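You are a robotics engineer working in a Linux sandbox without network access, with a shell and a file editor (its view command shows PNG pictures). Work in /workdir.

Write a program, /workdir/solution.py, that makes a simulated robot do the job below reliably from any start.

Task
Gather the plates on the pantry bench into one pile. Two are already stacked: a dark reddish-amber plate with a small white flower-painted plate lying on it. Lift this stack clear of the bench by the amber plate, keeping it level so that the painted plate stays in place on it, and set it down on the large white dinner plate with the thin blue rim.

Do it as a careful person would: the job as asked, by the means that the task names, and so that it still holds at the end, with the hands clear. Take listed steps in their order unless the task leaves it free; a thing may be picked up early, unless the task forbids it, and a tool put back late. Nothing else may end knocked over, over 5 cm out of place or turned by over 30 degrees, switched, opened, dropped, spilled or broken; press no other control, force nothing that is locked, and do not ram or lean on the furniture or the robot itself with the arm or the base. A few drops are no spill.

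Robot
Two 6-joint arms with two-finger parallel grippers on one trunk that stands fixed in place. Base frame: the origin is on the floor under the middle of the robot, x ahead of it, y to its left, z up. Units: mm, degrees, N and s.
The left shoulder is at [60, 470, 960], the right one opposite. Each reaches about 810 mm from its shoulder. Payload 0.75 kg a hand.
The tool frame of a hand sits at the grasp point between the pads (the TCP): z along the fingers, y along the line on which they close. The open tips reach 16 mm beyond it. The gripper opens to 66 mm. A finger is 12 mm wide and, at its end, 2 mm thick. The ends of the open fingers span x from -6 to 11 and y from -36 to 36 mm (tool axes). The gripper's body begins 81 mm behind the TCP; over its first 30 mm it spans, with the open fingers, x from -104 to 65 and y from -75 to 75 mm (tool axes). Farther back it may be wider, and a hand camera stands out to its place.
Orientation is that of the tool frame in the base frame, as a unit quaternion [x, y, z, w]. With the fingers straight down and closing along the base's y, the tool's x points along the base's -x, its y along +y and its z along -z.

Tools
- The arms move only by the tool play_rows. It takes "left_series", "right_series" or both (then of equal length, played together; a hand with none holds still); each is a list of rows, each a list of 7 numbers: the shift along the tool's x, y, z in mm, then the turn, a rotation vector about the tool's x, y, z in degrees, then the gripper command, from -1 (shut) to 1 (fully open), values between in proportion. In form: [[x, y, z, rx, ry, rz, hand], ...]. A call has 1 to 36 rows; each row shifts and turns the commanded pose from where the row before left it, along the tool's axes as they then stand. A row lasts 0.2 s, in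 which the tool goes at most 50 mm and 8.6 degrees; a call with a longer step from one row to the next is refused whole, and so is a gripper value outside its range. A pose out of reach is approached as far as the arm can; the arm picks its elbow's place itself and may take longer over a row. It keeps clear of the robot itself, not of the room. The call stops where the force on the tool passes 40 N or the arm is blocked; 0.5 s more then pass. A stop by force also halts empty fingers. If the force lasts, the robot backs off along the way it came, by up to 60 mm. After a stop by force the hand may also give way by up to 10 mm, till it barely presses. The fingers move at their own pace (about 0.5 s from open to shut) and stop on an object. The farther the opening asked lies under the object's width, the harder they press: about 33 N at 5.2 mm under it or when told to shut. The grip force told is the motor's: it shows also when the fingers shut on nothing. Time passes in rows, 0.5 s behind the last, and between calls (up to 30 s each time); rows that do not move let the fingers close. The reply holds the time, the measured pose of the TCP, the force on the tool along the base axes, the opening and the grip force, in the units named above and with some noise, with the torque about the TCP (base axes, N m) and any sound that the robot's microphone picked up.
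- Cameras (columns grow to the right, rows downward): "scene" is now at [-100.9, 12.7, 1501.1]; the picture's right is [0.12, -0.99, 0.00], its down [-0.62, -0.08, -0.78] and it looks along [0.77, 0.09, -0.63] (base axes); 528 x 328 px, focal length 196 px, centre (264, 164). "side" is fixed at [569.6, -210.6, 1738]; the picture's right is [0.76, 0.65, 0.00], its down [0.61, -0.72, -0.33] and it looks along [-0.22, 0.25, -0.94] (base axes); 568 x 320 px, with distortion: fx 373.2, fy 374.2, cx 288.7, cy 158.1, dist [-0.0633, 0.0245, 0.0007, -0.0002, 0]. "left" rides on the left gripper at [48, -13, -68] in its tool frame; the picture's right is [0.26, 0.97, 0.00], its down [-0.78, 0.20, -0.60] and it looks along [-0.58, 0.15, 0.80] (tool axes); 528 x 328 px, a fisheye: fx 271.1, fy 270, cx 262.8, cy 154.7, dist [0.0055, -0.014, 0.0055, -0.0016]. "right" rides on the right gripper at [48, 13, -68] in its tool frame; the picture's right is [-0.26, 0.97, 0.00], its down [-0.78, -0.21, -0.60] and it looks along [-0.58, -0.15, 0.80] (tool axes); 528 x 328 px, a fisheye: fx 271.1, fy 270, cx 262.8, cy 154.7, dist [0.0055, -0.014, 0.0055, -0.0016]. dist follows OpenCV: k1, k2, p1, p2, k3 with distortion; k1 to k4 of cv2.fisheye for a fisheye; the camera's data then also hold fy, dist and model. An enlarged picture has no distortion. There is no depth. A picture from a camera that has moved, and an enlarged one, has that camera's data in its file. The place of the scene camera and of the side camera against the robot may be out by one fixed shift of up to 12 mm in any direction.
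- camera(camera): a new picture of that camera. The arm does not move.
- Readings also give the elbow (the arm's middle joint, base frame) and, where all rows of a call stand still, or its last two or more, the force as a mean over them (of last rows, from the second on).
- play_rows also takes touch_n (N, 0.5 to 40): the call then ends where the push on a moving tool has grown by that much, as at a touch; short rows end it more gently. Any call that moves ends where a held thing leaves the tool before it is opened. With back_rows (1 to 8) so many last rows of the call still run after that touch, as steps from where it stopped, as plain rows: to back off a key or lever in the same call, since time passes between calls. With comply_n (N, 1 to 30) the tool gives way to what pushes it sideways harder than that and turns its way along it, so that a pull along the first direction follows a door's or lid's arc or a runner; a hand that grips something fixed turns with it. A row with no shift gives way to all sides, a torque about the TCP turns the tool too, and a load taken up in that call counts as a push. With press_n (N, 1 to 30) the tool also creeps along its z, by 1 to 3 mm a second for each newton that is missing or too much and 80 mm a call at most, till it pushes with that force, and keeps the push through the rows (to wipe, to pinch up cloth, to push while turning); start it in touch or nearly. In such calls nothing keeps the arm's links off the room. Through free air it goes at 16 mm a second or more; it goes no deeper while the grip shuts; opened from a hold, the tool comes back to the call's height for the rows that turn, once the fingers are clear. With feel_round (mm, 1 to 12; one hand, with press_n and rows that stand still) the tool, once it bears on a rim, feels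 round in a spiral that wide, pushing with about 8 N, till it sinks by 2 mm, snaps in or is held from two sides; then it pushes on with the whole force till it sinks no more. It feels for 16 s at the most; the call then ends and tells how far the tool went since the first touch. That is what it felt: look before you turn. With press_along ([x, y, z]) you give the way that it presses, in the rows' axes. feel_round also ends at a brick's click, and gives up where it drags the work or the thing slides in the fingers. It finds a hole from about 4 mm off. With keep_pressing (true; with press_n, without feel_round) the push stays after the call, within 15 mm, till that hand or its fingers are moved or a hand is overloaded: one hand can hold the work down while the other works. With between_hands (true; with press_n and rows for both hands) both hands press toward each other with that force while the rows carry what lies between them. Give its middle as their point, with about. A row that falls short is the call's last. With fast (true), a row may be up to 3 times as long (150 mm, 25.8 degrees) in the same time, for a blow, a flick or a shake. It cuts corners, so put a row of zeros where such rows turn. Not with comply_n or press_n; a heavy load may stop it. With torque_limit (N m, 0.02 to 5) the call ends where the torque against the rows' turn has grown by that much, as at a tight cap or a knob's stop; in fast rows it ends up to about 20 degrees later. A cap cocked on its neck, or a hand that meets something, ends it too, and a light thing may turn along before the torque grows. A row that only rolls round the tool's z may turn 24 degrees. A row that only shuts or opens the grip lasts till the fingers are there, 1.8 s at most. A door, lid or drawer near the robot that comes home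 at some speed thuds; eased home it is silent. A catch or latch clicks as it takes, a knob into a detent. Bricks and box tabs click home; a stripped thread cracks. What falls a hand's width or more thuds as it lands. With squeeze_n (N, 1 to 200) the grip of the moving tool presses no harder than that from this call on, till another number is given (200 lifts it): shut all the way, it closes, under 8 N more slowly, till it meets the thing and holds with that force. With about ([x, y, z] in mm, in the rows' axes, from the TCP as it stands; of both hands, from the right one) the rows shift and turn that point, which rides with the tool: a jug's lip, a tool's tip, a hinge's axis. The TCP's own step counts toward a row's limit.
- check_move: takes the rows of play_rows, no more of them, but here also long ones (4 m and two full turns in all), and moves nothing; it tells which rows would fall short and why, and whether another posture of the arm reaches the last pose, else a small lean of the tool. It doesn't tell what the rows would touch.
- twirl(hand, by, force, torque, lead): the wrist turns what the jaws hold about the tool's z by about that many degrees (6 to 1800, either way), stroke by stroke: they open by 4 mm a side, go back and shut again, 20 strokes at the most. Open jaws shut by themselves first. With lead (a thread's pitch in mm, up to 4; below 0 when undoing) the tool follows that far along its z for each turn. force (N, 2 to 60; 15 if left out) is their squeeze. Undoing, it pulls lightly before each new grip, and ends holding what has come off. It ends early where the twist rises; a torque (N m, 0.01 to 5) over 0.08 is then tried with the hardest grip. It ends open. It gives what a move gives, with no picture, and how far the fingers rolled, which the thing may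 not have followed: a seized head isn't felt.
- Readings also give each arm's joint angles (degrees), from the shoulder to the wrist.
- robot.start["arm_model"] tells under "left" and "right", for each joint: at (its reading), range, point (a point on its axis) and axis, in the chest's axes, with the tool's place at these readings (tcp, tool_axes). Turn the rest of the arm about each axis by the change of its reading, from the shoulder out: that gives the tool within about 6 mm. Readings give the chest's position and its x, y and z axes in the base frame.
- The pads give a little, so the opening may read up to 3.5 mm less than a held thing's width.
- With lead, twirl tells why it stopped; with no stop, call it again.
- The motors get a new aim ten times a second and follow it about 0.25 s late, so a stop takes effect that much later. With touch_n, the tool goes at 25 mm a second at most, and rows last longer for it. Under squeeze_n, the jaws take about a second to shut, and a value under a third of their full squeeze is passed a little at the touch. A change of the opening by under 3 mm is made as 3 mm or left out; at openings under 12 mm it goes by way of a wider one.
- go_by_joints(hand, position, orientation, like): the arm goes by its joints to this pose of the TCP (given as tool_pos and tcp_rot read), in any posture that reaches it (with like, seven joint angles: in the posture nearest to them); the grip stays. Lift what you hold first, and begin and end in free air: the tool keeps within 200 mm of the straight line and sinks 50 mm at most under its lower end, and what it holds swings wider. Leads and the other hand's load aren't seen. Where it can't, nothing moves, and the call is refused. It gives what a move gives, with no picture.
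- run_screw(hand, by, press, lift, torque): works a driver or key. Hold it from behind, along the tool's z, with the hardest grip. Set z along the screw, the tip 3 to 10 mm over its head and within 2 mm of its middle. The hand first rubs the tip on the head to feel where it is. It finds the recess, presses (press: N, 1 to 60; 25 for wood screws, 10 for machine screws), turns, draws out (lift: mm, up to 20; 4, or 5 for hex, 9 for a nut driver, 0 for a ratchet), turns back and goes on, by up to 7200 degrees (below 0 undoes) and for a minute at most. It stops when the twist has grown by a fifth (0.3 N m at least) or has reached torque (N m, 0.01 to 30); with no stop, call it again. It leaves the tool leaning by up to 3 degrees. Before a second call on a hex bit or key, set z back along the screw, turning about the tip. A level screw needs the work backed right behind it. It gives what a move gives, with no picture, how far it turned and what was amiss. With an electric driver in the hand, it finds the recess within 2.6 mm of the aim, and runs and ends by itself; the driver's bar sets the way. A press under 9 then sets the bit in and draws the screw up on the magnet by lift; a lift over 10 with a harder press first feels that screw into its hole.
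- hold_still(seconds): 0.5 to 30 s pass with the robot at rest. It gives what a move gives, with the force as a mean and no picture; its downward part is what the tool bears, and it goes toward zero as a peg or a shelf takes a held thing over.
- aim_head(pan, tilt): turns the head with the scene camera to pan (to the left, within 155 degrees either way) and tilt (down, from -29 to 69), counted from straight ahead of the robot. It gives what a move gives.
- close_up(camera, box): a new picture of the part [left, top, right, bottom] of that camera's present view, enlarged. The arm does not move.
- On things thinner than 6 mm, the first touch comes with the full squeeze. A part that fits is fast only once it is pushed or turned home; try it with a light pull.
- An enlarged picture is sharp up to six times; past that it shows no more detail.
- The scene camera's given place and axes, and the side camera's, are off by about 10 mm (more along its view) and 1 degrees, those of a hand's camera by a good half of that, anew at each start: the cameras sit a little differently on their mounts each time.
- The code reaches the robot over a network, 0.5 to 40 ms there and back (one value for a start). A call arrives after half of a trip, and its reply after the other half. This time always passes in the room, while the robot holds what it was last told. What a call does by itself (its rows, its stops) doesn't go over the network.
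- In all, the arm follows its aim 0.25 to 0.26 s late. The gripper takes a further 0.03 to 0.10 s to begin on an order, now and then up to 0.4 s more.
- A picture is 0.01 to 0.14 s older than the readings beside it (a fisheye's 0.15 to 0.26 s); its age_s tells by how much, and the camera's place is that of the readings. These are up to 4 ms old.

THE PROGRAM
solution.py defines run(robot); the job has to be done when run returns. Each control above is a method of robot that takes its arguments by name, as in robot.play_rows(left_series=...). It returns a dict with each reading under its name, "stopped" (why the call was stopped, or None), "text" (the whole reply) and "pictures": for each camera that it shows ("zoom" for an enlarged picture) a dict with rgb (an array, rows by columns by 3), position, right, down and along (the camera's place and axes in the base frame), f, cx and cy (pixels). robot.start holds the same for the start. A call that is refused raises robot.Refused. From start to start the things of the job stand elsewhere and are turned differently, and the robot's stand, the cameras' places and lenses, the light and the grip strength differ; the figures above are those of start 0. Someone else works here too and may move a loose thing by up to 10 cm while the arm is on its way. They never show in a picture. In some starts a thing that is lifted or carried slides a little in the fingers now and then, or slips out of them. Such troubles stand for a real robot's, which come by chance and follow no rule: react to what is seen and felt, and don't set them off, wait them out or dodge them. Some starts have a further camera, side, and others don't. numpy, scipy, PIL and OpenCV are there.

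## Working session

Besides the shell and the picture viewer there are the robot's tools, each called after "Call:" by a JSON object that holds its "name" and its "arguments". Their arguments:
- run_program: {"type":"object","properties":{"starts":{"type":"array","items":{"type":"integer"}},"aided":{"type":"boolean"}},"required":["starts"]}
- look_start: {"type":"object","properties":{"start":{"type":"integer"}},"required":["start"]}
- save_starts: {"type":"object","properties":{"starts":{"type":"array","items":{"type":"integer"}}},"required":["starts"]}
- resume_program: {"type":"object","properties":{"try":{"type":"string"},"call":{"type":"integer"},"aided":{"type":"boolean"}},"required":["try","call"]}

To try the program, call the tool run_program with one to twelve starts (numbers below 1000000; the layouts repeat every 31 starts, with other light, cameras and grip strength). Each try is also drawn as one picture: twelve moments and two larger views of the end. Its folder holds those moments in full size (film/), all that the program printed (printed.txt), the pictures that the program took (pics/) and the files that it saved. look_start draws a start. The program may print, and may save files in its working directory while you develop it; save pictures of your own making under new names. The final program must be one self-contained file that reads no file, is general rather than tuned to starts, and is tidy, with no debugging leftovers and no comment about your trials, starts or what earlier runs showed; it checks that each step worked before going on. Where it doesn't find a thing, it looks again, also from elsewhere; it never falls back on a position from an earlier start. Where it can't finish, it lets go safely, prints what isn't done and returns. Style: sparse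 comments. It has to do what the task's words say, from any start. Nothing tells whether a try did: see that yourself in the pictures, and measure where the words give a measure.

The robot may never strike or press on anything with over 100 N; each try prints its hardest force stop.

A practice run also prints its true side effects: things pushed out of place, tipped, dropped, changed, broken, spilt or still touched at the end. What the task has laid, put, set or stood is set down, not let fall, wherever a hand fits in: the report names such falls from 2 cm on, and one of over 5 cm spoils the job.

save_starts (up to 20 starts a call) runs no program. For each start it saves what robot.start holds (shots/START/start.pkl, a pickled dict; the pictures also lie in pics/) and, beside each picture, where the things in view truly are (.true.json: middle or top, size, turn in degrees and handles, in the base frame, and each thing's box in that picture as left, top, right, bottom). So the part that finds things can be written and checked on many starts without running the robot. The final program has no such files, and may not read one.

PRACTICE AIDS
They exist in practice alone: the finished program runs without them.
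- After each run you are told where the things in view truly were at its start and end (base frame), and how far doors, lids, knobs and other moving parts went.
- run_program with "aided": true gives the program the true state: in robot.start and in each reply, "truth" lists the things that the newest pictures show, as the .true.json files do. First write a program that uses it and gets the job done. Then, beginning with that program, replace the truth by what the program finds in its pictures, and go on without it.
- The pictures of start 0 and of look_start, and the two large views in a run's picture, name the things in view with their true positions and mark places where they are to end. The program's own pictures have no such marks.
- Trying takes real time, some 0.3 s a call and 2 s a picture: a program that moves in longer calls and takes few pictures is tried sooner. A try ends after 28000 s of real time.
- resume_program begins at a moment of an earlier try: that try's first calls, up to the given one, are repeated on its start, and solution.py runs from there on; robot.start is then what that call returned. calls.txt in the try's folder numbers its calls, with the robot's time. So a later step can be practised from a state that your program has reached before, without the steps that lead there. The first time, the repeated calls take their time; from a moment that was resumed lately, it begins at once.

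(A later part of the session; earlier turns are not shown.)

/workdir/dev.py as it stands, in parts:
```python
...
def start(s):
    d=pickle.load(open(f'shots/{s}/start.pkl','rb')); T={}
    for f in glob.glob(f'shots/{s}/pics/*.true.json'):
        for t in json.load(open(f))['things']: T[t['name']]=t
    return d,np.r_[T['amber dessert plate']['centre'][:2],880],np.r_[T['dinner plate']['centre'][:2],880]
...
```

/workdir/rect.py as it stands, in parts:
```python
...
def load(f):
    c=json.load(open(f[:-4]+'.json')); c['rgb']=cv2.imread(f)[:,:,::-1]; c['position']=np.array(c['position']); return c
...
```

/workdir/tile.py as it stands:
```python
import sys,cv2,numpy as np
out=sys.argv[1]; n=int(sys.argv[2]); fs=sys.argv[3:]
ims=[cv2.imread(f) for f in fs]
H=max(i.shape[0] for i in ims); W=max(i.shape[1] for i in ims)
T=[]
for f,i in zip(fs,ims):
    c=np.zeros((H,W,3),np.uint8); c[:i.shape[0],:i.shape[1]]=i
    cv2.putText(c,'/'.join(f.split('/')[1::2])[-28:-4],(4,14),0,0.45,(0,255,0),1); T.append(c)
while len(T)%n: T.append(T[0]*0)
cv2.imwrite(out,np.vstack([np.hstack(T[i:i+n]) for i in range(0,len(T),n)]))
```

```bash
cd /workdir; cat lib0.py exp_common.py dev.py rect.py; cat solution.py | tail -150
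```

```text
import numpy as np, cv2, pickle, time
from scipy.spatial.transform import Rotation as Rot

def pose_of(r, h):
    return np.array(r[h+'_tool_pos'], float), Rot.from_quat(r[h+'_tcp_rot']).as_matrix()

def tool_axes(az, pitch, yup=1):
    a, t = np.radians([az, pitch])
    f = np.array([np.cos(a), np.sin(a), 0.]); u = np.array([0, 0, 1.])
    z = f*np.cos(t) - u*np.sin(t); y = yup*(f*np.sin(t) + u*np.cos(t))
    return np.column_stack([np.cross(y, z), y, z])

def rows_to(p0, R0, p1, R1, g, mm=30., deg=7.):
    rv = Rot.from_matrix(R0.T @ R1).as_rotvec()
    n = int(max(1, np.ceil(np.linalg.norm(p1-p0)/mm), np.ceil(np.degrees(np.linalg.norm(rv))/deg)))
    rows = []; R = R0
    for i in range(n):
        rows.append([*map(float, R.T @ (p1-p0)/n), *map(float, np.degrees(rv)/n), float(g)])
        R = R @ Rot.from_rotvec(rv/n).as_matrix()
    return rows

def brief(r, h):
    p, R = pose_of(r, h)
    return f"t={r['t']} p={p} pitch={np.degrees(-np.arcsin(R[2,2])):.1f} az={np.degrees(np.arctan2(R[1,2],R[0,2])):.1f} xtilt={np.degrees(np.arcsin(R[2,0])):.1f} F={r[h+'_force']} T={r[h+'_wrist_torque']} gap={r[h+'_finger_gap']} gf={r[h+'_finger_force']} stop={r['stopped']}"

class Arm:
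    def __init__(s, robot, h):
        s.robot, s.h = robot, h
        s.r = robot.start
        s.p, s.R = pose_of(s.r, h); s.g = 1.
    def move(s, p=None, R=None, g=None, mm=30., deg=7., hold=1, **kw):
        p = s.p if p is None else np.array(p, float); R = s.R if R is None else R
        s.g = s.g if g is None else g
        rows = rows_to(s.p, s.R, p, R, s.g, mm, deg) + [[0]*6+[s.g]]*hold
        for i in range(0, len(rows), 36):
            s.r = s.robot.play_rows(**{s.h+'_series': rows[i:i+36]}, **kw)
        s.p, s.R = p, R
        print(s.h, 'cmd', np.round(p,1), brief(s.r, s.h), np.round(s.r[s.h+'_joint angles']))
        return s.r
    def joints(s, p, R, like=None):
        kw = {} if like is None else {'like': list(like)}
        s.r = s.robot.go_by_joints(hand=s.h, position=list(map(float,p)), orientation=list(map(float,Rot.from_matrix(R).as_quat())), **kw)
        s.p, s.R = np.array(p, float), R
        print(s.h, 'jnt', np.round(p,1), brief(s.r, s.h), np.round(s.r[s.h+'_joint angles']))
        return s.r

def proj(c, P):
    P = np.atleast_2d(P) - c['position']
    x, y, z = P@np.array(c['right']), P@np.array(c['down']), P@np.array(c['along'])
    if c.get('model') == 'fisheye':
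        r = np.hypot(x, y); th = np.arctan2(r, z); k = c['dist']
        td = th*(1+k[0]*th**2+k[1]*th**4+k[2]*th**6+k[3]*th**8)
        u, v = td*x/r, td*y/r
    else:
        u, v = x/z, y/z
    return np.column_stack([c['cx']+c['f']*u, c['cy']+c.get('fy', c['f'])*v])

def zoom_at(robot, cam, P, half):
    c = robot.camera(camera=cam)['pictures'][cam]
    u, v = proj(c, P)[0]
    H, W = c['rgb'].shape[:2]
    u = np.clip(u, half[0], W-half[0]); v = np.clip(v, half[1], H-half[1])
    return robot.close_up(camera=cam, box=[int(u-half[0]), int(v-half[1]), int(u+half[0]), int(v+half[1])])['pictures']['zoom']
def hdir(az): return np.array([np.cos(np.radians(az)), np.sin(np.radians(az)), 0.])
def truth(r): return [(t['name'][:6], t['centre'], t.get('tilt'), t.get('foot_top_z')) for t in r.get('truth', []) if 'plate' in t['name']]

class Eye:
    def __init__(s, robot, arm):
        s.robot, s.arm, s.mount = robot, arm, None
    def raw(s):
        s.arm.r = s.robot.hold_still(seconds=0.5)
        pic = s.robot.camera(camera=s.arm.h)
        s.truth = truth(pic)
        p, R = pose_of(s.arm.r, s.arm.h); v = View(pic['pictures'][s.arm.h])
        return View(v.pic, R.T@(v.position-p), v.axes@R), p, R
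    def calibrate(s):
        v, p, R = s.raw()
        s.mount, m = calibrate_mount(v, s.arm.r[s.arm.h+'_finger_gap']); print('mount', s.mount-v.position, m)
    def view(s):
        v, p, R = s.raw()
        return View(v.pic, p+R@s.mount, v.axes@R.T), p, R
    def plate(s, guess, span=0):
        v, p, R = s.view()
        if span:
            F = lattice(guess.foot, (span,span,span*0.6), 4); guess = Plate(guess.circles, F[search(v, guess.circles, F, guess.normal).argmax()], guess.normal)
        q = refine(v, guess, (10,6,4,2,1.5))
        tip = p+R@TIP-q.foot; h = tip@q.normal
        print('  plate', q.foot, np.degrees(q.normal[:2]), q.inner_shift[:2], np.round(q.support,2).tolist(), '| tip r %.1f h %.1f pitch %.1f roll %.1f'%(np.linalg.norm(tip-h*q.normal), h, -np.degrees(np.arcsin(R[:,2]@q.normal)), np.degrees(np.arcsin(R[:,0]@q.normal))), s.truth[:1])
        s.p, s.R = p, R
        return q
def rel_pose(q, az, pitch, r, h, yup):
    n = q.normal; f = hdir(az); f = unit(f-n*(f@n)); t = np.radians(pitch)
    z = f*np.cos(t)-n*np.sin(t); y = yup*(f*np.sin(t)+n*np.cos(t)); R = np.column_stack([np.cross(y,z),y,z])
    return q.foot - f*r + n*h - R@TIP, R
np.set_printoptions(precision=1,suppress=True,linewidth=200)
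def gcmd(gap): return gap/33.05-1
exec(open('lib0.py').read()); exec(open('per.py').read())
import json,pickle,glob
def loadv(f):
    c=json.load(open(f[:-4]+'.json')); c['rgb']=cv2.imread(f)[:,:,::-1]; return View(c)
def draw(view,plates,s=1):
    im=np.ascontiguousarray(view.rgb[:,:,::-1]).astype(np.uint8); im=cv2.resize(im,None,fx=s,fy=s,interpolation=cv2.INTER_CUBIC)
    for p in plates:
        if p is None: continue
        for i in range(len(p.circles)):
            for u in view.project(p.outline(i,view.position,60)[0]): cv2.circle(im,tuple(int(round(a*s+(s-1)/2)) for a in np.clip(u,-9,9999)),1,(0,255,0),-1)
    return im
def grid(T,n):
    H=max(i.shape[0] for i in T); W=max(i.shape[1] for i in T)
    T=[np.pad(i,((0,H-i.shape[0]),(0,W-i.shape[1]),(0,0))) for i in T]
    while len(T)%n: T.append(T[0]*0)
    return np.vstack([np.hstack(T[i:i+n]) for i in range(0,len(T),n)])
def start(s):
    d=pickle.load(open(f'shots/{s}/start.pkl','rb')); T={}
    for f in glob.glob(f'shots/{s}/pics/*.true.json'):
        for t in json.load(open(f))['things']: T[t['name']]=t
    return d,np.r_[T['amber dessert plate']['centre'][:2],880],np.r_[T['dinner plate']['centre'][:2],880]
np.set_printoptions(precision=1,suppress=True,linewidth=200)
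import json,cv2,numpy as np,sys
exec(open('lib0.py').read())
def load(f):
    c=json.load(open(f[:-4]+'.json')); c['rgb']=cv2.imread(f)[:,:,::-1]; c['position']=np.array(c['position']); return c
def rect(c,O,ex,ey,xr,yr,s=5,grid=10,gain=1.):
    xs=np.arange(xr[0],xr[1],1/s); ys=np.arange(yr[1],yr[0],-1/s)
    X,Y=np.meshgrid(xs,ys)
    P=np.array(O)+X[...,None]*ex+Y[...,None]*ey
    uv=proj(c,P.reshape(-1,3)).reshape(*X.shape,2).astype(np.float32)
    im=cv2.remap(np.ascontiguousarray(c['rgb'][:,:,::-1]),uv[...,0],uv[...,1],cv2.INTER_CUBIC)
    im=(255*(im/255.)**(1/gain)).astype(np.uint8)
    o=im.copy()
    if grid:
        for x in range(int(np.ceil(xr[0]/grid))*grid,int(xr[1]),grid):
            cv2.line(o,(int((x-xr[0])*s),0),(int((x-xr[0])*s),o.shape[0]),(0,255,0),1); 
            if x%(2*grid)==0: cv2.putText(im,str(x),(int((x-xr[0])*s)+2,12),0,0.4,(0,255,255),1)
        for y in range(int(np.ceil(yr[0]/grid))*grid,int(yr[1]),grid):
            cv2.line(o,(0,int((yr[1]-y)*s)),(o.shape[1],int((yr[1]-y)*s)),(0,255,0),1); cv2.putText(im,str(y),(2,int((yr[1]-y)*s)-2),0,0.4,(0,255,255),1)
        im=cv2.addWeighted(im,0.8,o,0.2,0)
    return im

def lattice(centre, spans, step):
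    axes = [np.arange(-s, s + 0.1, step) if s else [0.] for s in spans]
    return centre + np.stack(np.meshgrid(*axes, indexing='ij'), -1).reshape(-1, 3)


# Straight edges of one finger's outline in the tool frame, y counted from its pad: from, to, side.
FINGER_EDGES = (((5.4, 0., 16.), (0.4, 0., 16.), 1, 4), ((-2.9, 0.24, 13.5), (-16.5, 4., -25.), 1, 14),
                ((8.3, 3.15, 13.5), (15.3, 17.7, -20.9), -1, 14))
TIP = np.array([2.9, 0., 16.])


def finger_outline(gap):
    points, tangents, sides = [], [], []
    for sign in (-1, 1):
        for a, b, side, count in FINGER_EDGES:
            a, b = ((np.array(p) + [0, gap / 2, 0]) * [1, sign, 1] for p in (a, b))
            points.append(np.linspace(a, b, count))
            tangents += [unit(b - a)] * count
            sides += [sign * side] * count
    return np.vstack(points), np.array(tangents), np.array(sides)


def calibrate_mount(view, gap):
    """Corrects a hand camera's place in the tool frame by the outline of the open fingers."""
    grey = view.rgb.mean(2)
    soft = gaussian_filter(np.log(grey + 20), 1.2)
    points, tangents, sides = finger_outline(gap)

    def normals(shift):
        uv = view.project(points - shift)
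        along = unit(view.project(points - shift + 0.1 * tangents) - uv)
        return uv, np.stack([-along[:, 1], along[:, 0]], -1) * sides[:, None]

    shifts = lattice(np.zeros(3), (17.5, 15, 22.5), 1.25)
    uv, across = view.project(points - shifts[:, None]), normals(0)[1]
    contrast = sample(soft, uv + 1.5 * across) - sample(soft, uv - 1.5 * across)
    shift = shifts[np.clip(contrast, -0.3, 0.6).mean(1).argmax()]
    offsets = np.arange(-4, 4.01, 0.25)
    for _ in range(2):
        uv, across = normals(shift)
        profiles = sample(grey, uv[:, None] + offsets[:, None] * across[:, None])
        where, height = peak(gaussian_filter1d(profiles, 3, axis=1, order=1), offsets)
        found, good = uv + where[:, None] * across, height > 2.5
        fit = least_squares(lambda x: ((view.project(points - x) - found) * across).sum(1) * good / 0.4,
                            shift, loss='cauchy')
        shift = fit.x
    matched = (good & (np.abs(fit.fun) < 2.5)).reshape(2, -1).mean(1).min()
    return view.position + shift, matched


class Chain:
    """Kinematics of one arm from the robot's own arm model; angles are the six moving joints."""

    def __init__(self, start, hand):
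        model = start['arm_model'][hand]
        self.moving = [i for i, (low, high) in enumerate(model['range']) if high > low]
        self.count = len(model['range'])
        chest_axes = np.array(start['chest axes'], float).T
        chest = np.array(start['chest position'], float)
        self.rest = np.array(model['at'], float)[self.moving]
        self.limits = np.array(model['range'], float)[self.moving]
        self.points = np.array(model['point'], float)[self.moving] @ chest_axes.T + chest
        self.axes = unit(np.array(model['axis'], float)[self.moving]) @ chest_axes.T
        self.tcp = chest_axes @ np.array(model['tcp'], float) + chest
        self.tool = Rot.from_matrix(chest_axes @ np.array(model['tool_axes'], float).T).as_matrix()

    def forward(self, angles):
        """The tool's position and axes, and each joint's point and axis."""
        rot, shift, points, axes = np.eye(3), np.zeros(3), [], []
        for point, axis, step in zip(self.points, self.axes, turn(self.axes * (angles - self.rest)[:, None])):
            points.append(rot @ point + shift)
            axes.append(rot @ axis)
            rot, shift = rot @ step, shift + rot @ (point - step @ point)
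        return rot @ self.tcp + shift, rot @ self.tool, np.array(points), np.array(axes)

    def inverse(self, position, rot, angles):
        """Joint angles for a pose, followed on from the given ones; None where it is out of reach."""
        angles = np.array(angles, float)
        for _ in range(40):
            p, r, points, axes = self.forward(angles)
            error = np.r_[position - p, 200 * Rot.from_matrix(rot @ r.T).as_rotvec()]
            if np.abs(error).max() < 0.02:
                return angles
            jacobian = np.hstack([np.cross(axes, p - points), 200 * axes]).T
            step = np.degrees(np.linalg.solve(jacobian.T @ jacobian + 4 * np.eye(6), jacobian.T @ error))
            angles = np.clip(angles + step / max(1, np.abs(step).max() / 25), *self.limits.T)
        return None

class Eye:
    def __init__(s, robot, arm):
        s.robot, s.arm, s.mount = robot, arm, None
    def raw(s):
        s.arm.r = s.robot.hold_still(seconds=0.5)
        pic = s.robot.camera(camera=s.arm.h)
        s.truth = truth(pic)
        p, R = pose_of(s.arm.r, s.arm.h); v = View(pic['pictures'][s.arm.h])
        return View(v.pic, R.T@(v.position-p), v.axes@R), p, R
    def calibrate(s):
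        v, p, R = s.raw()
        s.mount, m = calibrate_mount(v, s.arm.r[s.arm.h+'_finger_gap']); print('mount', s.mount-v.position, m)
    def view(s):
        v, p, R = s.raw()
        return View(v.pic, p+R@s.mount, v.axes@R.T), p, R
    def plate(s, guess, span=0):
        v, p, R = s.view()
        if span:
            F = lattice(guess.foot, (span,span,span*0.6), 4); guess = Plate(guess.circles, F[search(v, guess.circles, F, guess.normal).argmax()], guess.normal)
        q = refine(v, guess, (10,6,4,2,1.5))
        tip = p+R@TIP-q.foot; h = tip@q.normal
        print('  plate', q.foot, np.degrees(q.normal[:2]), q.inner_shift[:2], np.round(q.support,2).tolist(), '| tip r %.1f h %.1f pitch %.1f roll %.1f'%(np.linalg.norm(tip-h*q.normal), h, -np.degrees(np.arcsin(R[:,2]@q.normal)), np.degrees(np.arcsin(R[:,0]@q.normal))), s.truth[:1])
        s.p, s.R = p, R
        return q
def rel_pose(q, az, pitch, r, h, yup):
    n = q.normal; f = hdir(az); f = unit(f-n*(f@n)); t = np.radians(pitch)
    z = f*np.cos(t)-n*np.sin(t); y = yup*(f*np.sin(t)+n*np.cos(t)); R = np.column_stack([np.cross(y,z),y,z])
    return q.foot - f*r + n*h - R@TIP, R
np.set_printoptions(precision=1,suppress=True,linewidth=200)
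def gcmd(gap): return gap/33.05-1

def run(robot):
    L, R = Arm(robot,'left'), Arm(robot,'right'); ch=Chain(robot.start,'left')
    T={t['name']:t for t in robot.start['truth']}
    A=np.r_[T['amber dessert plate']['centre'][:2],880.]; az=-10
    R.move(R.p+[0,0,80]); R.move([290,-470,1180])
    L.move([280,300,1200])
    P=Plate(STACK,A)
    p,Q=rel_pose(P,az,30,130,200,-1)
    q=ch.inverse(p,Q,[70,20,120,80,-60,0])
    L.joints(p,Q,like=[q[0],q[1],0,*q[2:]])
    log=[]
    def rec(tag):
        nonlocal q
        q=ch.inverse(L.p,L.R,q); rd=np.array(L.r['left_joint angles'])[ch.moving]
        print('Q',tag,np.round(rd-q,2).tolist(),np.round(pose_of(L.r,'left')[0]-L.p,1).tolist(),L.r['left_force'])
    rec('hover')
    e=Eye(robot,L); e.calibrate(); rec('wait')
    p,Q=rel_pose(P,az,35,130,80,-1); L.move(p,Q); rec('down')
    e.raw(); rec('wait')
    for i in range(3): L.r=robot.hold_still(seconds=1); rec('wait')
    for name,d,n in (('up',[0,0,5],6),('dn',[0,0,-5],6),('fw',[4,0,0],4),('bk',[-4,0,0],4),('lf',[0,4,0],4),('rt',[0,-4,0],4)):
        for i in range(n): L.move(L.p+d); rec(name)
        e.raw()
    for i in range(4): L.move(R=L.R@turn([1,0,0])); rec('rx')
    for i in range(4): L.move(R=L.R@turn([-1,0,0])); rec('-rx')
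    L.move(g=gcmd(24))
    for pitch,r,h in ((35,120,50),(38,112,36),(25,112,62)):
        p,Q=rel_pose(P,az,pitch,r,h,-1); L.move(p,Q,mm=8,deg=2); rec('near'); e.raw()
    zoom_at(robot,'scene',A+[0,120,0],(100,62))
    zoom_at(robot,'scene',A,(50,32))
```

View /workdir/start0/pics/000_scene.png

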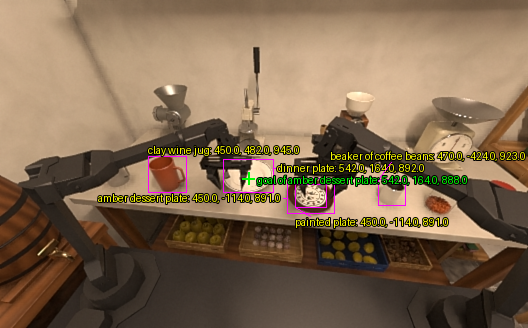

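```bash
cd /workdir; ls runs runs/*/; cat runs/005*/printed.txt | cut -c1-260 | tail -60; cat shots/0/pics/000_scene.true.json | head -c 3000; nproc
```

```text
runs:
003_start0
004_start0
005_start0
006_start1

runs/003_start0/:
calls.txt
film
film.png
pics
printed.txt
solution.py

runs/004_start0/:
calls.txt
film
film.png
pics
printed.txt
solution.py

runs/005_start0/:
calls.txt
film
film.png
pics
printed.txt
solution.py

runs/006_start1/:
calls.txt
film
film.png
pics
printed.txt
solution.py
left cmd [ 312.4  317.  1114.7] t=1.9 p=[ 315.5  314.5 1112.2] pitch=89.1 az=156.9 xtilt=0.8 F=[12.8, -8.6, 7.3] T=[-0.11, -0.4, 0.07] gap=66.1 gf=0.0 stop=None [ 31. -10.   0.  91.   0. 100.  31.]
right jnt [ 364.  -236.9 1030. ] t=4.1 p=[ 363.6 -235.  1019.9] pitch=36.5 az=56.0 xtilt=0.5 F=[11.2, 5.9, 1.5] T=[-0.03, 0.23, 0.32] gap=66.1 gf=0.1 stop=None [ 26. -18.   0. 132.  58.  29.  16.]
left jnt [ 270 -110 1050] t=6.5 p=[ 271.7 -107.1 1039.6] pitch=10.8 az=-14.0 xtilt=1.1 F=[-0.5, 24.8, -1.2] T=[-0.01, 0.05, 0.36] gap=66.1 gf=0.0 stop=None [ 88.  40.   0.  64. -83.  72.  10.]
left cmd [ 262. -110.  915.] t=8.2 p=[ 263.8 -108.7  910.2] pitch=10.4 az=-14.1 xtilt=0.5 F=[0.2, -5.9, 3.9] T=[0.03, -0.06, 0.33] gap=66.1 gf=0.1 stop=None [ 89.  52.   0.  69. -89.  71.  28.]
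mount [2.6 3.  0.8] 1.0
right cmd [ 364.  -236.9 1030. ] t=11.3 p=[ 364.  -236.5 1020.8] pitch=36.2 az=55.7 xtilt=0.7 F=[7.5, 6.8, -0.4] T=[-0.07, -0.26, -0.27] gap=21.8 gf=0.0 stop=None [ 25. -18.   0. 133.  59.  29.  16.]
  plate [ 442.6 -106.   876.9] [ 4.  -1.8] [0.1 0. ] [0.6, 0.67, 0.78] | tip r 141.1 h 132.7 pitch 35.4 roll -3.6 [('amber ', [450.0, -114.0, 891.0], 0, [880.0, 902.0])]
right cmd [ 371.8 -223.3  967.4] t=15.0 p=[ 371.1 -223.9  967.9] pitch=37.3 az=57.7 xtilt=3.5 F=[1.0, -1.8, 5.9] T=[0.1, 0.18, 0.37] gap=21.8 gf=0.1 stop=None [ 26.  -9.   0. 136.  78.  25.  -2.]
  plate [ 445.2 -107.8  874. ] [6.5 2.7] [6.9 3.2] [0.24, 0.26, 0.37] | tip r 133.1 h 70.5 pitch 31.5 roll -0.4 [('amber ', [450.0, -114.0, 891.0], 0, [880.0, 902.0])]
right cmd [ 382.7 -210.7  941.3] t=17.7 p=[ 378.1 -213.   935.7] pitch=44.6 az=58.9 xtilt=4.2 F=[-9.4, -7.4, 2.1] T=[0.16, 0.27, 0.29] gap=21.8 gf=0.0 stop=None [ 29.  -3.   0. 131.  65.  23.  10.]
  plate [ 459.9 -111.4  867. ] [1.6 3.2] [3.6 7.5] [0.22, 0.26, 0.51] | tip r 122.5 h 50.6 pitch 40.8 roll 4.8 [('amber ', [450.0, -114.0, 891.0], 0, [880.0, 902.0])]
right cmd [ 400.4 -204.6  921.5] t=20.4 p=[ 397.9 -205.8  919.7] pitch=41.5 az=54.9 xtilt=-0.3 F=[-5.1, -3.9, 3.9] T=[0.22, 0.19, 0.33] gap=21.8 gf=0.2 stop=None [ 29.   2.   0. 131.  86.  19. -14.]
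  plate [ 438.6 -115.5  882.1] [5.5 7.9] [0.  0.7] [0.06, 0.24, 0.13] | tip r 90.0 h 12.2 pitch 31.9 roll -0.2 [('amber ', [450.0, -114.0, 891.0], 0, [880.0, 902.0])]
right cmd [ 381.9 -203.9  936.6] t=23.0 p=[ 378.7 -207.6  918.8] pitch=49.5 az=55.4 xtilt=0.4 F=[0.6, 1.0, -9.3] T=[0.0, -0.36, -0.26] gap=21.8 gf=0.0 stop=None [ 32.  -0.   0. 130.  50.  19.  24.]
  plate [ 450.7 -112.   876.4] [ 4.  -1.7] [0.2 0.3] [0.42, 0.68, 0.8] | tip r 109.9 h 28.2 pitch 48.4 roll -3.9 [('amber ', [450.0, -114.0, 891.0], 0, [880.0, 902.0])]
right cmd [ 399.4 -195.   924. ] t=25.7 p=[ 399.4 -194.   922.5] pitch=36.7 az=57.1 xtilt=3.0 F=[0.3, 2.3, 5.6] T=[-0.38, -0.07, -0.24] gap=21.8 gf=0.0 stop=None [ 29.   4.   0. 132. 103.  23. -28.]
  plate [ 435.4 -107.6  891.8] [ 9.1 -0.2] [ -9.1 -18. ] [0.15, 0.02, 0.37] | tip r 81.7 h 16.1 pitch 31.6 roll -4.4 [('amber ', [450.0, -114.0, 891.0], 0, [880.0, 902.0])]
right cmd [ 394.4 -179.8  926.1] t=28.2 p=[ 391.8 -183.4  920.8] pitch=42.9 az=62.1 xtilt=8.0 F=[-11.7, -7.9, 1.8] T=[-0.15, -0.19, -0.34] gap=22.0 gf=0.2 stop=None [ 31.   4.   0. 127.  76.  23.   4.]
  plate [ 452.6 -106.4  881.2] [ 3.6 -2.5] [-19.6  -8.3] [0.45, 0.11, 0.16] | tip r 86.6 h 28.2 pitch 43.3 roll 3.7 [('amber ', [451.0, -112.0, 891.0], 0, [880.0, 902.0])]
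right cmd [ 410.4 -175.3  912.1] t=30.8 p=[ 410.4 -174.7  911.9] pitch=37.3 az=58.5 xtilt=4.1 F=[-0.1, 1.3, 4.8] T=[-0.02, 0.0, 0.08] gap=21.8 gf=0.1 stop=None [ 31.   8.   0. 127. 103.  22. -26.]
  plate [ 442.  -100.   884.8] [1.2 5.2] [-15.3 -12.9] [0.06, 0.06, 0.22] | tip r 69.5 h 10.9 pitch 32.4 roll 6.1 [('amber ', [456.0, -106.0, 891.0], 0, [880.0, 902.0])]
right cmd [ 410.4 -175.3  912.1] t=33.8 p=[ 409.5 -175.2  909.4] pitch=37.8 az=58.8 xtilt=4.4 F=[-3.1, -2.0, 1.9] T=[0.15, 0.02, 0.1] gap=11.9 gf=0.0 stop=None [ 31.   9.   0. 128. 102.  22. -26.]
  plate [ 424.9 -108.3  901.9] [9.9 8.6] [-21.4 -19.4] [0.03, 0.04, 0.15] | tip r 54.3 h -12.3 pitch 25.1 roll 1.0 [('amber ', [457.0, -105.0, 891.0], 0, [880.0, 902.0])]
right cmd [ 410.4 -175.3  912.1] t=37.3 p=[ 410.3 -175.1  910.1] pitch=37.4 az=58.8 xtilt=4.3 F=[-1.1, 0.2, 4.1] T=[0.11, -0.37, -0.15] gap=8.1 gf=33.1 stop=None [ 31.   9.   0. 128. 103.  22. -26.]
  plate [ 400.3 -105.3  912.1] [13.8 11.1] [ -0.1 -31.8] [0.01, 0.06, 0.19] | tip r 57.3 h -18.6 pitch 20.3 roll -1.0 [('amber ', [457.0, -105.0, 892.0], 1, [879.0, 904.0])]
right cmd [ 409.8 -175.9  916. ] t=40.1 p=[ 411.1 -175.2  916.1] pitch=32.3 az=57.6 xtilt=4.0 F=[3.1, 1.9, 5.1] T=[0.04, -0.15, -0.08] gap=6.4 gf=33.7 stop=None [ 30.   9.   0. 130. 118.  26. -42.]
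  plate [ 407.9 -115.7  913.6] [14.1 11.1] [-10.6  -0.1] [0.01, 0.17, 0.12] | tip r 45.7 h -12.8 pitch 15.0 roll -1.4 [('amber ', [458.0, -104.0, 893.0], 3, [876.0, 910.0])]
right cmd [ 409.4 -176.4  922.8] t=43.0 p=[ 409.8 -175.6  922.6] pitch=27.6 az=57.4 xtilt=4.2 F=[2.2, 3.8, 5.4] T=[-0.14, -0.12, -0.22] gap=4.9 gf=33.2 stop=None [ 30.   9.   0. 132. 128.  31. -51.]
  plate [ 402.8 -109.3  924.2] [15.4  9.3] [ 0. -0.] [0.08, 0.12, 0.17] | tip r 53.1 h -13.7 pitch 11.0 roll -3.3 [('amber ', [456.0, -104.0, 896.0], 5, [872.0, 919.0])]
right cmd [ 408.9 -176.9  931.5] t=45.9 p=[ 408.4 -176.7  929.5] pitch=22.5 az=56.7 xtilt=4.1 F=[1.8, 2.9, 6.9] T=[-0.4, 0.09, -0.24] gap=3.5 gf=32.3 stop=None [ 29.   9.   0. 135. 135.  37. -58.]
  plate [438.1 -93.9 912. ] [15.1  9.4] [-0. -0.] [0.1, 0.18, 0.28] | tip r 73.6 h -6.7 pitch 6.0 roll -2.9 [('amber ', [454.0, -105.0, 898.0], 8, [868.0, 929.0])]
right cmd [ 408.6 -177.2  942.2] t=48.7 p=[ 406.9 -177.3  935.6] pitch=18.7 az=56.9 xtilt=4.4 F=[1.1, 2.7, 4.2] T=[-0.7, 0.4, -0.13] gap=3.5 gf=32.8 stop=None [ 29.   9.   0. 136. 138.  42. -62.]
  plate [ 422.  -115.2  925.2] [13.1 10. ] [-0.  0.] [0.08, 0.16, 0.3] | tip r 48.7 h -5.5 pitch 2.9 roll -0.8 [('amber ', [452.0, -104.0, 906.0], 7, [879.0, 934.0])]
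right cmd [ 408.3 -177.5  954.9] t=51.4 p=[ 406.7 -176.9  947.7] pitch=13.8 az=56.2 xtilt=4.5 F=[1.9, 2.5, 5.6] T=[-0.74, 0.46, -0.08] gap=3.5 gf=32.8 stop=None [ 29.  10.   0. 137. 143.  48. -65.]
  plate [ 423.  -106.4  932.2] [11.9 11. ] [ 0. -0.] [0.01, 0.17, 0.22] | tip r 58.1 h -1.8 pitch -2.1 roll 0.8 [('amber ', [454.0, -102.0, 926.0], 3, [909.0, 943.0])]
right cmd [ 408.2 -177.5  964.4] t=54.0 p=[ 406.7 -177.6  949.6] pitch=13.1 az=56.4 xtilt=4.6 F=[5.1, 4.7, -2.5] T=[-0.67, 0.44, -0.15] gap=3.5 gf=33.5 stop=None [ 29.  10.   0. 137. 143.  49. -65.]
  plate [ 438.2 -103.8  933. ] [12.7 11.2] [ 0. -0.] [0.02, 0.2, 0.08] | tip r 65.7 h -4.7 pitch -3.5 roll 0.3 [('amber ', [454.0, -103.0, 929.0], 2, [914.0, 945.0])]
right cmd [ 408.2 -177.6  984. ] t=57.0 p=[ 406.4 -178.6  958.8] pitch=12.6 az=56.1 xtilt=5.3 F=[8.4, 4.5, -12.9] T=[-0.67, 0.35, -0.09] gap=3.5 gf=32.7 stop=None [ 29.   8.   0. 138. 142.  48. -64.]
  plate [456.2 -89.7 936.3] [12.5  9.7] [-0. -0.] [0.0, 0.27, 0.26] | tip r 88.2 h -3.4 pitch -2.6 roll 0.4 [('amber ', [454.0, -104.0, 940.0], 2, [925.0, 954.0])]
{"time_s": 0.0, "things": [{"name": "amber dessert plate", "centre": [450.0, -114.0, 891.0], "size": [190.0, 190.0, 22.0], "yaw": 90.0, "tilt": 0, "foot_top_z": [880.0, 902.0], "box": [287, 178, 334, 213]}, {"name": "dinner plate", "centre": [542.0, 164.0, 892.0], "size": [230.0, 230.0, 24.0], "yaw": 133.0, "tilt": 0, "foot_top_z": [880.0, 904.0], "box": [223, 159, 273, 192]}, {"name": "painted plate", "centre": [450.0, -114.0, 891.0], "size": [128.0, 128.0, 8.0], "yaw": 90.0, "tilt": 0, "foot_top_z": [887.0, 895.0], "box": [295, 184, 326, 207]}, {"name": "clay wine jug", "centre": [450.0, 482.0, 945.0], "size": [133.0, 94.0, 130.0], "yaw": -90.0, "tilt": 0, "foot_top_z": [880.0, 1010.0], "handles":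 [[450.0, 422.0, 954.0]], "box": [148, 156, 186, 192]}, {"name": "beaker of coffee beans", "centre": [470.0, -424.0, 923.0], "size": [68.0, 66.0, 85.0], "yaw": -90.0, "tilt": 0, "foot_top_z": [880.0, 965.0], "box": [378, 179, 405, 205]}, {"name": "coffee mill crank", "centre": [643.0, -300.0, 1022.0], "handles": [[625.0, -300.0, 995.0]], "moves": "turns", "axis": [1.0, 0.0, 0.0], "pivot": [693.0, -300.0, 1080.0], "now": 0.0, "shut_open": [0.0, 360.0]}]}2
```

View /workdir/runs/006_start1/film.png

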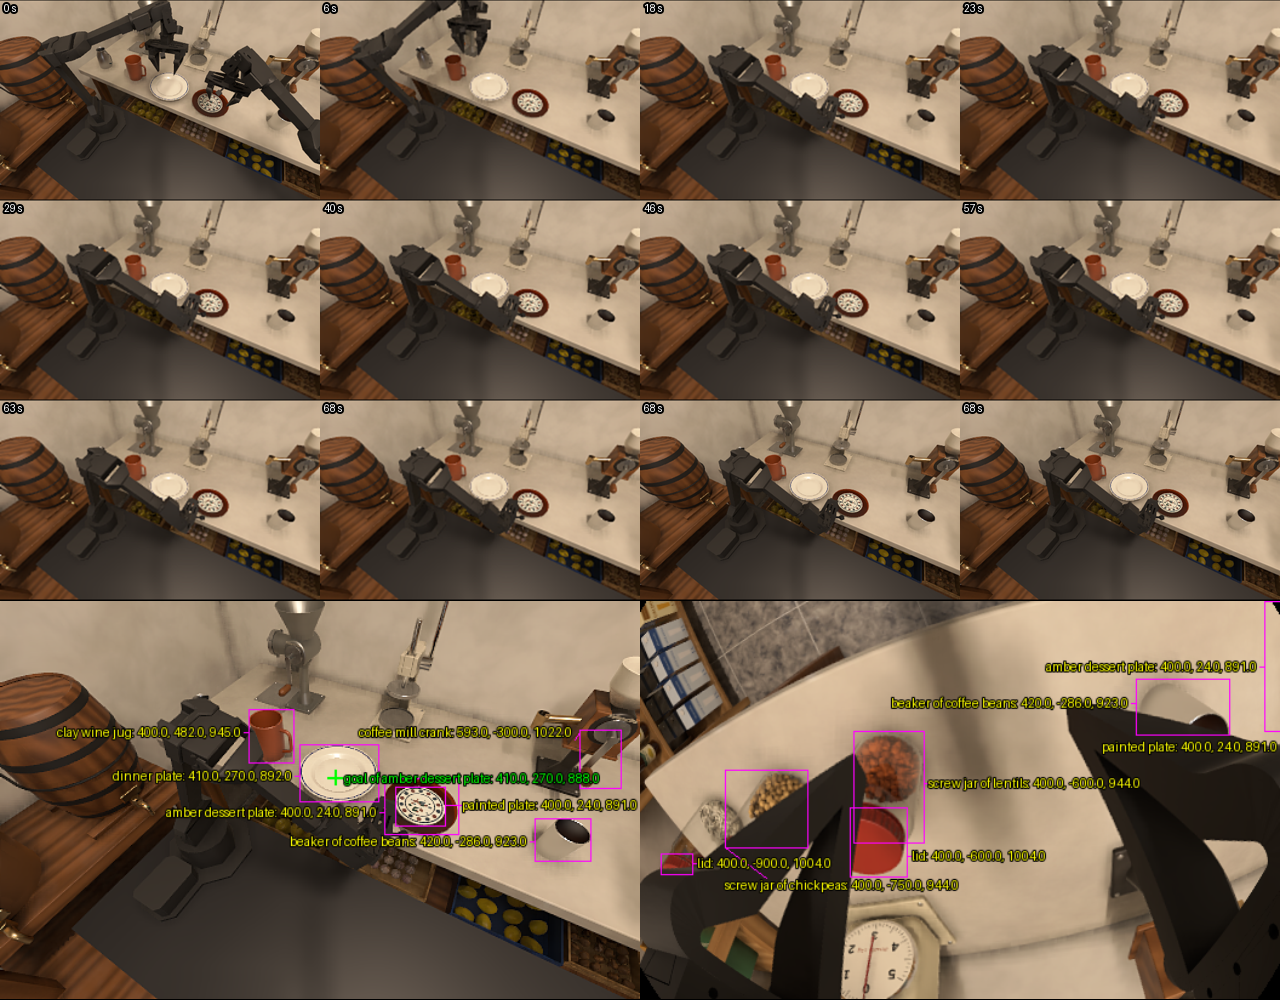

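```bash
cd /workdir; ls runs/006_start1/pics | head -40; cat > /tmp/lay.py <<'E'
exec(open('dev.py').read())
for s in range(31):
    d,A,D=start(s); print(s,A[:2],D[:2],np.round(d['chest position']),d['head pan, tilt'],list(d['pictures']),d['left_tool_pos'],d['right_tool_pos'])
E
python3 /tmp/lay.py
```

```text
000_left.json
000_left.png
000_right.json
000_right.png
000_scene.json
000_scene.png
000_side.json
000_side.png
008_left.json
008_left.png
011_left.json
011_left.png
024_left.json
024_left.png
033_left.json
033_left.png
040_left.json
040_left.png
047_left.json
047_left.png
054_left.json
054_left.png
061_left.json
061_left.png
075_left.json
075_left.png
078_left.json
078_left.png
082_left.json
082_left.png
083_scene.json
083_scene.png
084_zoom.json
084_zoom.png
085_scene.json
085_scene.png
086_zoom.json
086_zoom.png
0 [ 450. -114.] [542. 164.] [  0.   0. 960.] [6.9, 38.8] ['scene', 'right', 'left', 'side'] [312.4, 167.0, 1054.7] [270.4, -104.1, 1100.7]
1 [400.  24.] [410. 270.] [  0.   0. 960.] [27.7, 50.5] ['scene', 'right', 'left', 'side'] [273.0, 225.2, 1135.1] [289.9, -5.4, 1053.2]
2 [448.  10.] [428. 276.] [  0.   0. 960.] [6.3, 35.5] ['scene', 'right', 'left', 'side'] [428.6, 349.4, 1055.9] [390.0, -622.1, 1040.3]
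3 [450. -46.] [462. 273.] [  0.   0. 960.] [8.2, 48.7] ['scene', 'right', 'left', 'side'] [399.9, 334.3, 1089.7] [379.0, -645.9, 1040.4]
4 [ 450. -155.] [474. 147.] [ -0.  -0. 960.] [-14.6, 52.2] ['scene', 'right', 'left', 'side'] [330.6, 128.2, 1054.7] [311.4, -168.9, 1088.3]
5 [480. -40.] [387. 232.] [ -0.  -0. 960.] [25.0, 44.5] ['scene', 'right', 'left', 'side'] [350.5, 293.6, 1077.1] [374.0, -654.5, 1042.6]
6 [464. -40.] [390. 210.] [  0.  -0. 960.] [19.7, 43.5] ['scene', 'right', 'left', 'side'] [293.8, 197.6, 1112.2] [370.3, -660.6, 1043.1]
7 [354. -40.] [399. 253.] [ -0.   0. 960.] [13.9, 43.0] ['scene', 'right', 'left', 'side'] [304.2, 288.0, 1135.1] [288.0, -32.5, 1053.8]
8 [ 400. -112.] [453. 236.] [  0.   0. 960.] [11.0, 53.3] ['scene', 'right', 'left', 'side'] [342.2, 240.5, 1081.6] [284.8, -56.3, 1053.8]
9 [447. -90.] [422. 140.] [ -0.  -0. 960.] [2.7, 44.0] ['scene', 'right', 'left', 'side'] [330.0, 129.0, 1054.6] [324.4, -141.8, 1054.6]
10 [400. -33.] [438. 213.] [ -0.  -0. 960.] [5.9, 51.1] ['scene', 'right', 'left', 'side'] [285.2, 210.7, 1153.6] [287.6, -37.3, 1054.4]
11 [441. -90.] [453. 201.] [ -0.  -0. 960.] [21.2, 57.4] ['scene', 'right', 'left', 'side'] [311.5, 169.5, 1055.6] [272.4, -99.5, 1081.6]
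12 [400. -72.] [402. 256.] [ -0.   0. 960.] [1.8, 44.1] ['scene', 'right', 'left', 'side'] [275.8, 222.4, 1156.4] [284.5, -54.2, 1053.7]
13 [527. -90.] [440. 183.] [  0.   0. 960.] [19.0, 39.1] ['scene', 'right', 'left', 'side'] [303.2, 183.4, 1091.9] [349.8, -690.6, 1042.4]
14 [ 450. -152.] [488. 157.] [  0.   0. 960.] [3.7, 44.6] ['scene', 'right', 'left', 'side'] [330.1, 129.9, 1055.0] [267.9, -111.0, 1093.2]
15 [547. -40.] [475. 240.] [ -0.   0. 960.] [15.7, 40.2] ['scene', 'right', 'left', 'side'] [350.9, 227.8, 1077.9] [369.3, -661.6, 1043.3]
16 [522.  10.] [444. 251.] [  0.  -0. 960.] [12.5, 49.6] ['scene', 'right', 'left', 'side'] [345.6, 235.8, 1056.0] [382.3, -639.4, 1045.6]
17 [ 400. -121.] [454. 207.] [ -0.   0. 960.] [21.6, 55.7] ['scene', 'right', 'left', 'side'] [319.0, 154.2, 1055.5] [280.1, -74.3, 1055.2]
18 [400.  49.] [452. 309.] [ -0.  -0. 960.] [25.3, 50.7] ['scene', 'right', 'left', 'side'] [291.6, 300.9, 1146.8] [396.5, -469.4, 1036.5]
19 [ 400. -236.] [466.  53.] [ -0.   0. 960.] [-12.4, 55.6] ['scene', 'right', 'left', 'side'] [284.3, 58.0, 1053.6] [355.7, -220.1, 1054.4]
20 [400. -33.] [415. 241.] [  0.   0. 960.] [5.3, 47.7] ['scene', 'right', 'left', 'side'] [351.4, 294.7, 1056.2] [283.7, -60.1, 1054.7]
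21 [470. -40.] [383. 236.] [  0.   0. 960.] [6.1, 45.8] ['scene', 'right', 'left', 'side'] [300.9, 187.0, 1133.4] [374.9, -652.0, 1040.6]
22 [ 400. -186.] [416. 167.] [ -0.   0. 960.] [8.3, 49.8] ['scene', 'right', 'left', 'side'] [275.9, 90.0, 1054.9] [331.3, -126.6, 1054.1]
23 [ 400. -169.] [477.  87.] [  0.   0. 960.] [10.2, 52.2] ['scene', 'right', 'left', 'side'] [268.2, 110.7, 1081.7] [313.8, -164.4, 1055.1]
24 [490. -40.] [446. 244.] [  0.  -0. 960.] [14.2, 52.7] ['scene', 'right', 'left', 'side'] [357.1, 268.8, 1099.3] [374.6, -655.5, 1073.2]
25 [400.   1.] [413. 267.] [ -0.   0. 960.] [27.6, 56.4] ['scene', 'right', 'left', 'side'] [377.7, 348.7, 1082.5] [290.4, -5.0, 1053.0]
26 [400. -82.] [438. 207.] [ -0.   0. 960.] [8.2, 41.8] ['scene', 'right', 'left', 'side'] [308.7, 173.8, 1120.0] [277.4, -83.9, 1054.4]
27 [400.  55.] [473. 321.] [ -0.  -0. 960.] [35.9, 61.2] ['scene', 'right', 'left', 'side'] [409.6, 353.0, 1055.4] [289.6, -19.4, 1053.1]
28 [400.  17.] [393. 255.] [  0.  -0. 960.] [26.4, 53.4] ['scene', 'right', 'left', 'side'] [307.3, 321.3, 1163.5] [287.8, -35.3, 1053.1]
29 [ 400. -172.] [457. 198.] [  0.  -0. 960.] [8.8, 53.7] ['scene', 'right', 'left', 'side'] [316.9, 158.6, 1055.0] [273.4, -97.3, 1080.0]
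30 [486. -40.] [426. 204.] [  0.  -0. 960.] [12.8, 40.5] ['scene', 'right', 'left', 'side'] [311.9, 168.0, 1100.9] [284.0, -58.4, 1081.1]
```

```bash
cd /workdir; grep '^Q' runs/006*/printed.txt | cut -c1-150; grep -v '^Q' runs/006*/printed.txt | cut -c1-230 | sed -n '1,8p;50,70p'; python3 - <<'E'
import pickle
d=pickle.load(open('shots/0/start.pkl','rb')); print(d['arm_model']['left']); print(d.keys())
E
```

```text
Q hover [-0.1, 0.08, 0.16, -0.1, 0.43, 0.38] [0.8, -0.7, -1.2] [2.0, -2.3, 4.7]
Q wait [-0.1, 0.08, 0.26, -0.1, 0.43, 0.38] [0.7, -0.5, -1.7] [1.6, -2.1, 5.6]
Q down [0.23, 0.16, 0.45, 0.02, 0.11, 0.76] [-2.3, 1.0, -3.9] [0.0, -3.3, 6.6]
Q wait [0.23, 0.16, 0.55, 0.02, 0.11, 0.76] [-2.3, 1.1, -4.2] [-0.9, -1.8, 4.7]
Q wait [0.23, 0.16, 0.55, 0.02, 0.11, 0.76] [-2.4, 1.3, -4.6] [-1.1, -0.5, 5.0]
Q wait [0.23, 0.16, 0.65, 0.02, 0.11, 0.76] [-2.4, 1.5, -5.0] [-0.3, -0.5, 4.2]
Q wait [0.23, 0.26, 0.65, 0.02, 0.11, 0.76] [-2.4, 1.6, -5.3] [-1.1, -0.7, 4.3]
Q up [0.23, 0.72, 1.05, -0.0, 0.49, 0.64] [-2.2, 2.5, -11.3] [-0.9, 9.6, -3.0]
Q up [0.23, 1.18, 1.16, -0.02, 0.37, 0.62] [-2.2, 3.4, -15.3] [-0.5, 7.9, -5.1]
Q up [0.23, 1.62, 0.88, 0.07, 0.27, 0.4] [-2.3, 2.1, -17.3] [0.5, 6.3, -6.7]
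Q up [0.23, 1.86, 1.03, 0.17, 0.27, 0.47] [-2.1, 2.7, -20.8] [0.7, 1.8, -9.3]
Q up [0.23, 1.87, 1.18, 0.07, 0.18, 0.54] [-2.2, 3.0, -21.0] [0.1, 1.4, -8.7]
Q up [0.23, 1.78, 1.26, 0.09, 0.19, 0.6] [-2.3, 3.4, -21.0] [1.2, 1.4, -8.9]
Q dn [0.23, 1.37, 0.78, 0.37, -0.22, 0.14] [-2.2, 3.2, -15.2] [-1.1, -6.5, -1.6]
Q dn [0.23, 0.86, 0.33, 0.37, -0.13, 0.17] [-2.2, 1.2, -9.8] [-0.2, -10.2, 2.3]
Q dn [0.13, 0.42, 0.08, 0.47, -0.13, -0.1] [-1.8, 0.4, -5.1] [-0.6, -5.5, 4.1]
Q dn [0.13, 0.08, -0.14, 0.48, -0.13, -0.08] [-1.4, -0.2, -1.5] [-1.4, -3.0, 6.8]
Q dn [0.13, 0.12, -0.05, 0.4, -0.11, -0.06] [-1.4, 0.3, -2.0] [-1.4, -4.6, 4.8]
Q dn [0.13, 0.06, 0.15, 0.42, -0.09, 0.06] [-1.5, 1.0, -2.1] [-0.4, -3.5, 5.5]
Q fw [0.32, -0.01, 0.36, 0.38, -0.13, 0.34] [-2.5, 1.3, -2.8] [-0.5, -3.6, 5.5]
Q fw [0.1, 0.11, 0.47, 0.43, -0.06, 0.23] [-2.0, 2.3, -4.2] [-2.9, 4.5, 2.2]
Q fw [0.07, 0.03, 0.59, 0.47, -0.2, 0.12] [-1.8, 3.3, -4.4] [-3.0, 7.6, 2.8]
Q fw [0.05, 0.05, 0.72, 0.42, -0.03, 0.21] [-1.6, 3.5, -4.8] [-1.8, 7.6, 1.4]
Q bk [-0.23, 0.13, 0.49, 0.27, 0.4, -0.08] [0.7, 2.2, -5.0] [0.1, 7.3, 2.1]
Q bk [-0.2, 0.21, 0.37, 0.13, 0.34, -0.17] [0.3, 1.4, -4.6] [0.7, 4.6, 1.3]
Q bk [-0.28, 0.29, 0.26, 0.18, 0.37, -0.26] [1.3, 1.0, -4.7] [0.8, 2.6, 1.3]
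Q bk [-0.27, 0.36, 0.15, 0.12, 0.41, -0.24] [0.9, 0.3, -4.8] [1.9, 2.4, 1.7]
Q lf [-0.11, 1.0, -0.12, 0.3, 0.22, -0.36] [0.4, -0.4, -8.2] [1.1, -10.3, 1.0]
Q lf [-0.05, 1.64, -0.19, 0.48, 0.03, -0.27] [0.2, -0.2, -12.6] [0.5, -13.4, -1.1]
Q lf [0.01, 2.09, -0.14, 0.46, -0.15, -0.07] [-0.2, -0.1, -15.3] [2.1, -15.7, -2.7]
Q lf [0.07, 1.83, -0.09, 0.53, -0.23, -0.16] [-0.7, 0.7, -14.4] [0.6, -16.0, -2.1]
Q rt [0.01, 1.19, 0.76, 0.36, -0.05, 0.13] [-0.9, 3.9, -13.6] [-1.0, 6.6, -4.8]
Q rt [-0.05, 0.54, 0.61, 0.28, 0.13, 0.13] [-0.7, 2.9, -8.3] [0.7, 11.3, -2.0]
Q rt [-0.11, 0.1, 0.68, 0.2, 0.32, 0.04] [-0.4, 2.9, -5.4] [-0.5, 15.6, 0.0]
Q rt [-0.17, 0.16, 0.65, 0.22, 0.31, 0.05] [0.1, 2.7, -5.6] [0.2, 15.0, -1.5]
Q rx [-0.14, 0.27, 0.2, 0.78, -0.08, -0.63] [-0.3, 2.4, -5.1] [1.0, 12.2, -0.5]
Q rx [-0.02, 0.36, -0.14, 0.62, -0.23, -0.31] [-0.1, 0.7, -3.1] [1.1, 4.6, 3.0]
Q rx [-0.18, 0.15, -0.27, 0.64, 0.13, -0.77] [0.5, -0.4, -1.6] [1.3, -4.2, 4.9]
Q rx [-0.24, 0.12, -0.4, 0.75, 0.22, -0.62] [0.5, -0.6, -0.9] [2.2, -2.7, 4.8]
Q -rx [0.02, 0.35, 0.03, -0.26, -0.17, 0.53] [0.1, -0.2, -2.2] [-0.2, 0.2, 4.5]
Q -rx [-0.12, 0.56, 0.36, 0.02, 0.27, 0.09] [0.3, 1.0, -6.7] [-1.8, 0.3, -0.1]
Q -rx [0.06, 0.77, 0.6, 0.38, -0.08, -0.13] [-1.3, 3.1, -10.1] [-1.6, 10.4, -3.2]
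Q -rx [0.23, 0.96, 0.65, 0.02, -0.39, 0.46] [-1.5, 3.2, -10.6] [-2.4, 10.3, -3.1]
Q near [0.23, 0.15, -0.2, 0.48, -0.27, -0.21] [-1.7, -0.1, -1.1] [-1.7, -3.2, 5.0]
Q near [0.25, 0.11, 0.66, 0.22, -0.36, 0.4] [-1.8, 4.0, -4.6] [-3.8, 13.6, 1.6]
Q near [-0.18, 0.27, -0.32, 0.73, 0.32, -0.51] [0.4, -0.4, -3.0] [1.2, -2.7, 5.2]
right cmd [ 289.9   -5.4 1133.2] t=0.8 p=[ 288.5   -7.4 1077.1] pitch=89.8 az=-179.9 xtilt=0.2 F=[-2.9, -5.4, -0.8] T=[0.29, -0.24, -0.01] gap=66.0 gf=0.0 stop=None [ 64.  46.   0.  13.   0. 121.  64.]
right cmd [ 290. -470. 1180.] t=5.0 p=[ 291.4 -479.  1110.3] pitch=88.6 az=151.4 xtilt=1.3 F=[3.7, 0.3, -5.0] T=[-0.08, -0.43, -0.07] gap=66.0 gf=0.1 stop=None [ -3. -22.   0. 103.   1. 101.  -3.]
left cmd [ 280.  300. 1200.] t=6.5 p=[ 282.   297.4 1193.7] pitch=88.5 az=147.6 xtilt=1.3 F=[-0.7, 0.0, -10.1] T=[-0.15, -0.35, 0.06] gap=66.0 gf=0.1 stop=None [ 38.  -8.   0.  73.   0. 117.  38.]
left jnt [ 258.8   51.8 1088. ] t=10.9 p=[ 259.6   51.1 1086.8] pitch=30.0 az=-10.3 xtilt=0.3 F=[2.0, -2.3, 4.7] T=[-0.23, -0.05, -0.35] gap=66.0 gf=0.0 stop=None [ 86.   7.   0.  95. 118. -71.   4.]
mount [ 7.3 -0.7  3.3] 0.65625
left cmd [259.6  51.7 969.2] t=13.8 p=[257.3  52.7 965.3] pitch=35.2 az=-10.0 xtilt=0.2 F=[0.0, -3.3, 6.6] T=[0.21, -0.04, 0.37] gap=66.0 gf=0.0 stop=None [ 85.  15.   0. 106. 116. -61.  19.]
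left cmd [259.6  51.7 974.2] t=20.3 p=[257.4  54.2 962.9] pitch=35.6 az=-9.5 xtilt=-0.9 F=[-0.9, 9.6, -3.0] T=[-0.2, 0.09, -0.37] gap=66.0 gf=0.1 stop=None [ 85.  15.   0. 106. 116. -61.  18.]
left cmd [259.6  51.7 979.2] t=21.2 p=[257.4  55.1 963.9] pitch=35.7 az=-9.0 xtilt=-1.5 F=[-0.5, 7.9, -5.1] T=[-0.22, 0.07, -0.35] gap=66.0 gf=0.0 stop=None [ 85.  15.   0. 106. 117. -62.  18.]
{'at': [50.19, 7.26, 0.0, 81.86, 0.05, 91.63, 50.11], 'range': [[-175.0, 175.0], [-104.0, 70.0], [0.0, 0.0], [2.0, 178.0], [-175.0, 175.0], [-105.0, 126.0], [-175.0, 175.0]], 'point': [[60.0, 470.0, -48.0], [60.0, 470.0, 0.0], [60.0, 470.0, 0.0], [122.1, 395.5, 290.1], [250.1, 241.9, 293.2], [314.1, 165.1, 294.7], [313.2, 166.1, 190.0]], 'axis': [[0.0, 0.0, -1.0], [0.7682, 0.6403, 0.0], [0.0, 0.0, 0.0], [0.7682, 0.6403, 0.0], [-0.6402, 0.7681, -0.0155], [0.7682, 0.6402, -0.0009], [0.009, -0.0094, 0.9999]], 'slides': [False, False, False, False, False, False, False], 'tcp': [312.4, 167.0, 95.0], 'tool_axes': [[-1.0, 0.0005, 0.0082], [0.0006, 1.0, 0.0094], [-0.0082, 0.0094, -0.9999]]}
dict_keys(['stopped', 'text', 't', 'left_tool_pos', 'left_tcp_rot', 'left_force', 'left_wrist_torque', 'left_finger_gap', 'left_finger_force', 'left_joint angles', 'left_elbow', 'right_tool_pos', 'right_tcp_rot', 'right_force', 'right_wrist_torque', 'right_finger_gap', 'right_finger_force', 'right_joint angles', 'right_elbow', 'chest position', 'chest axes', 'head pan, tilt', 'pictures', 'arm_model'])
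```

```bash
cd /workdir; python3 tile.py v/t.png 2 runs/006_start1/pics/{075_left,082_left,084_zoom,086_zoom,083_scene,011_left}.png
```

```text
(no output)
```

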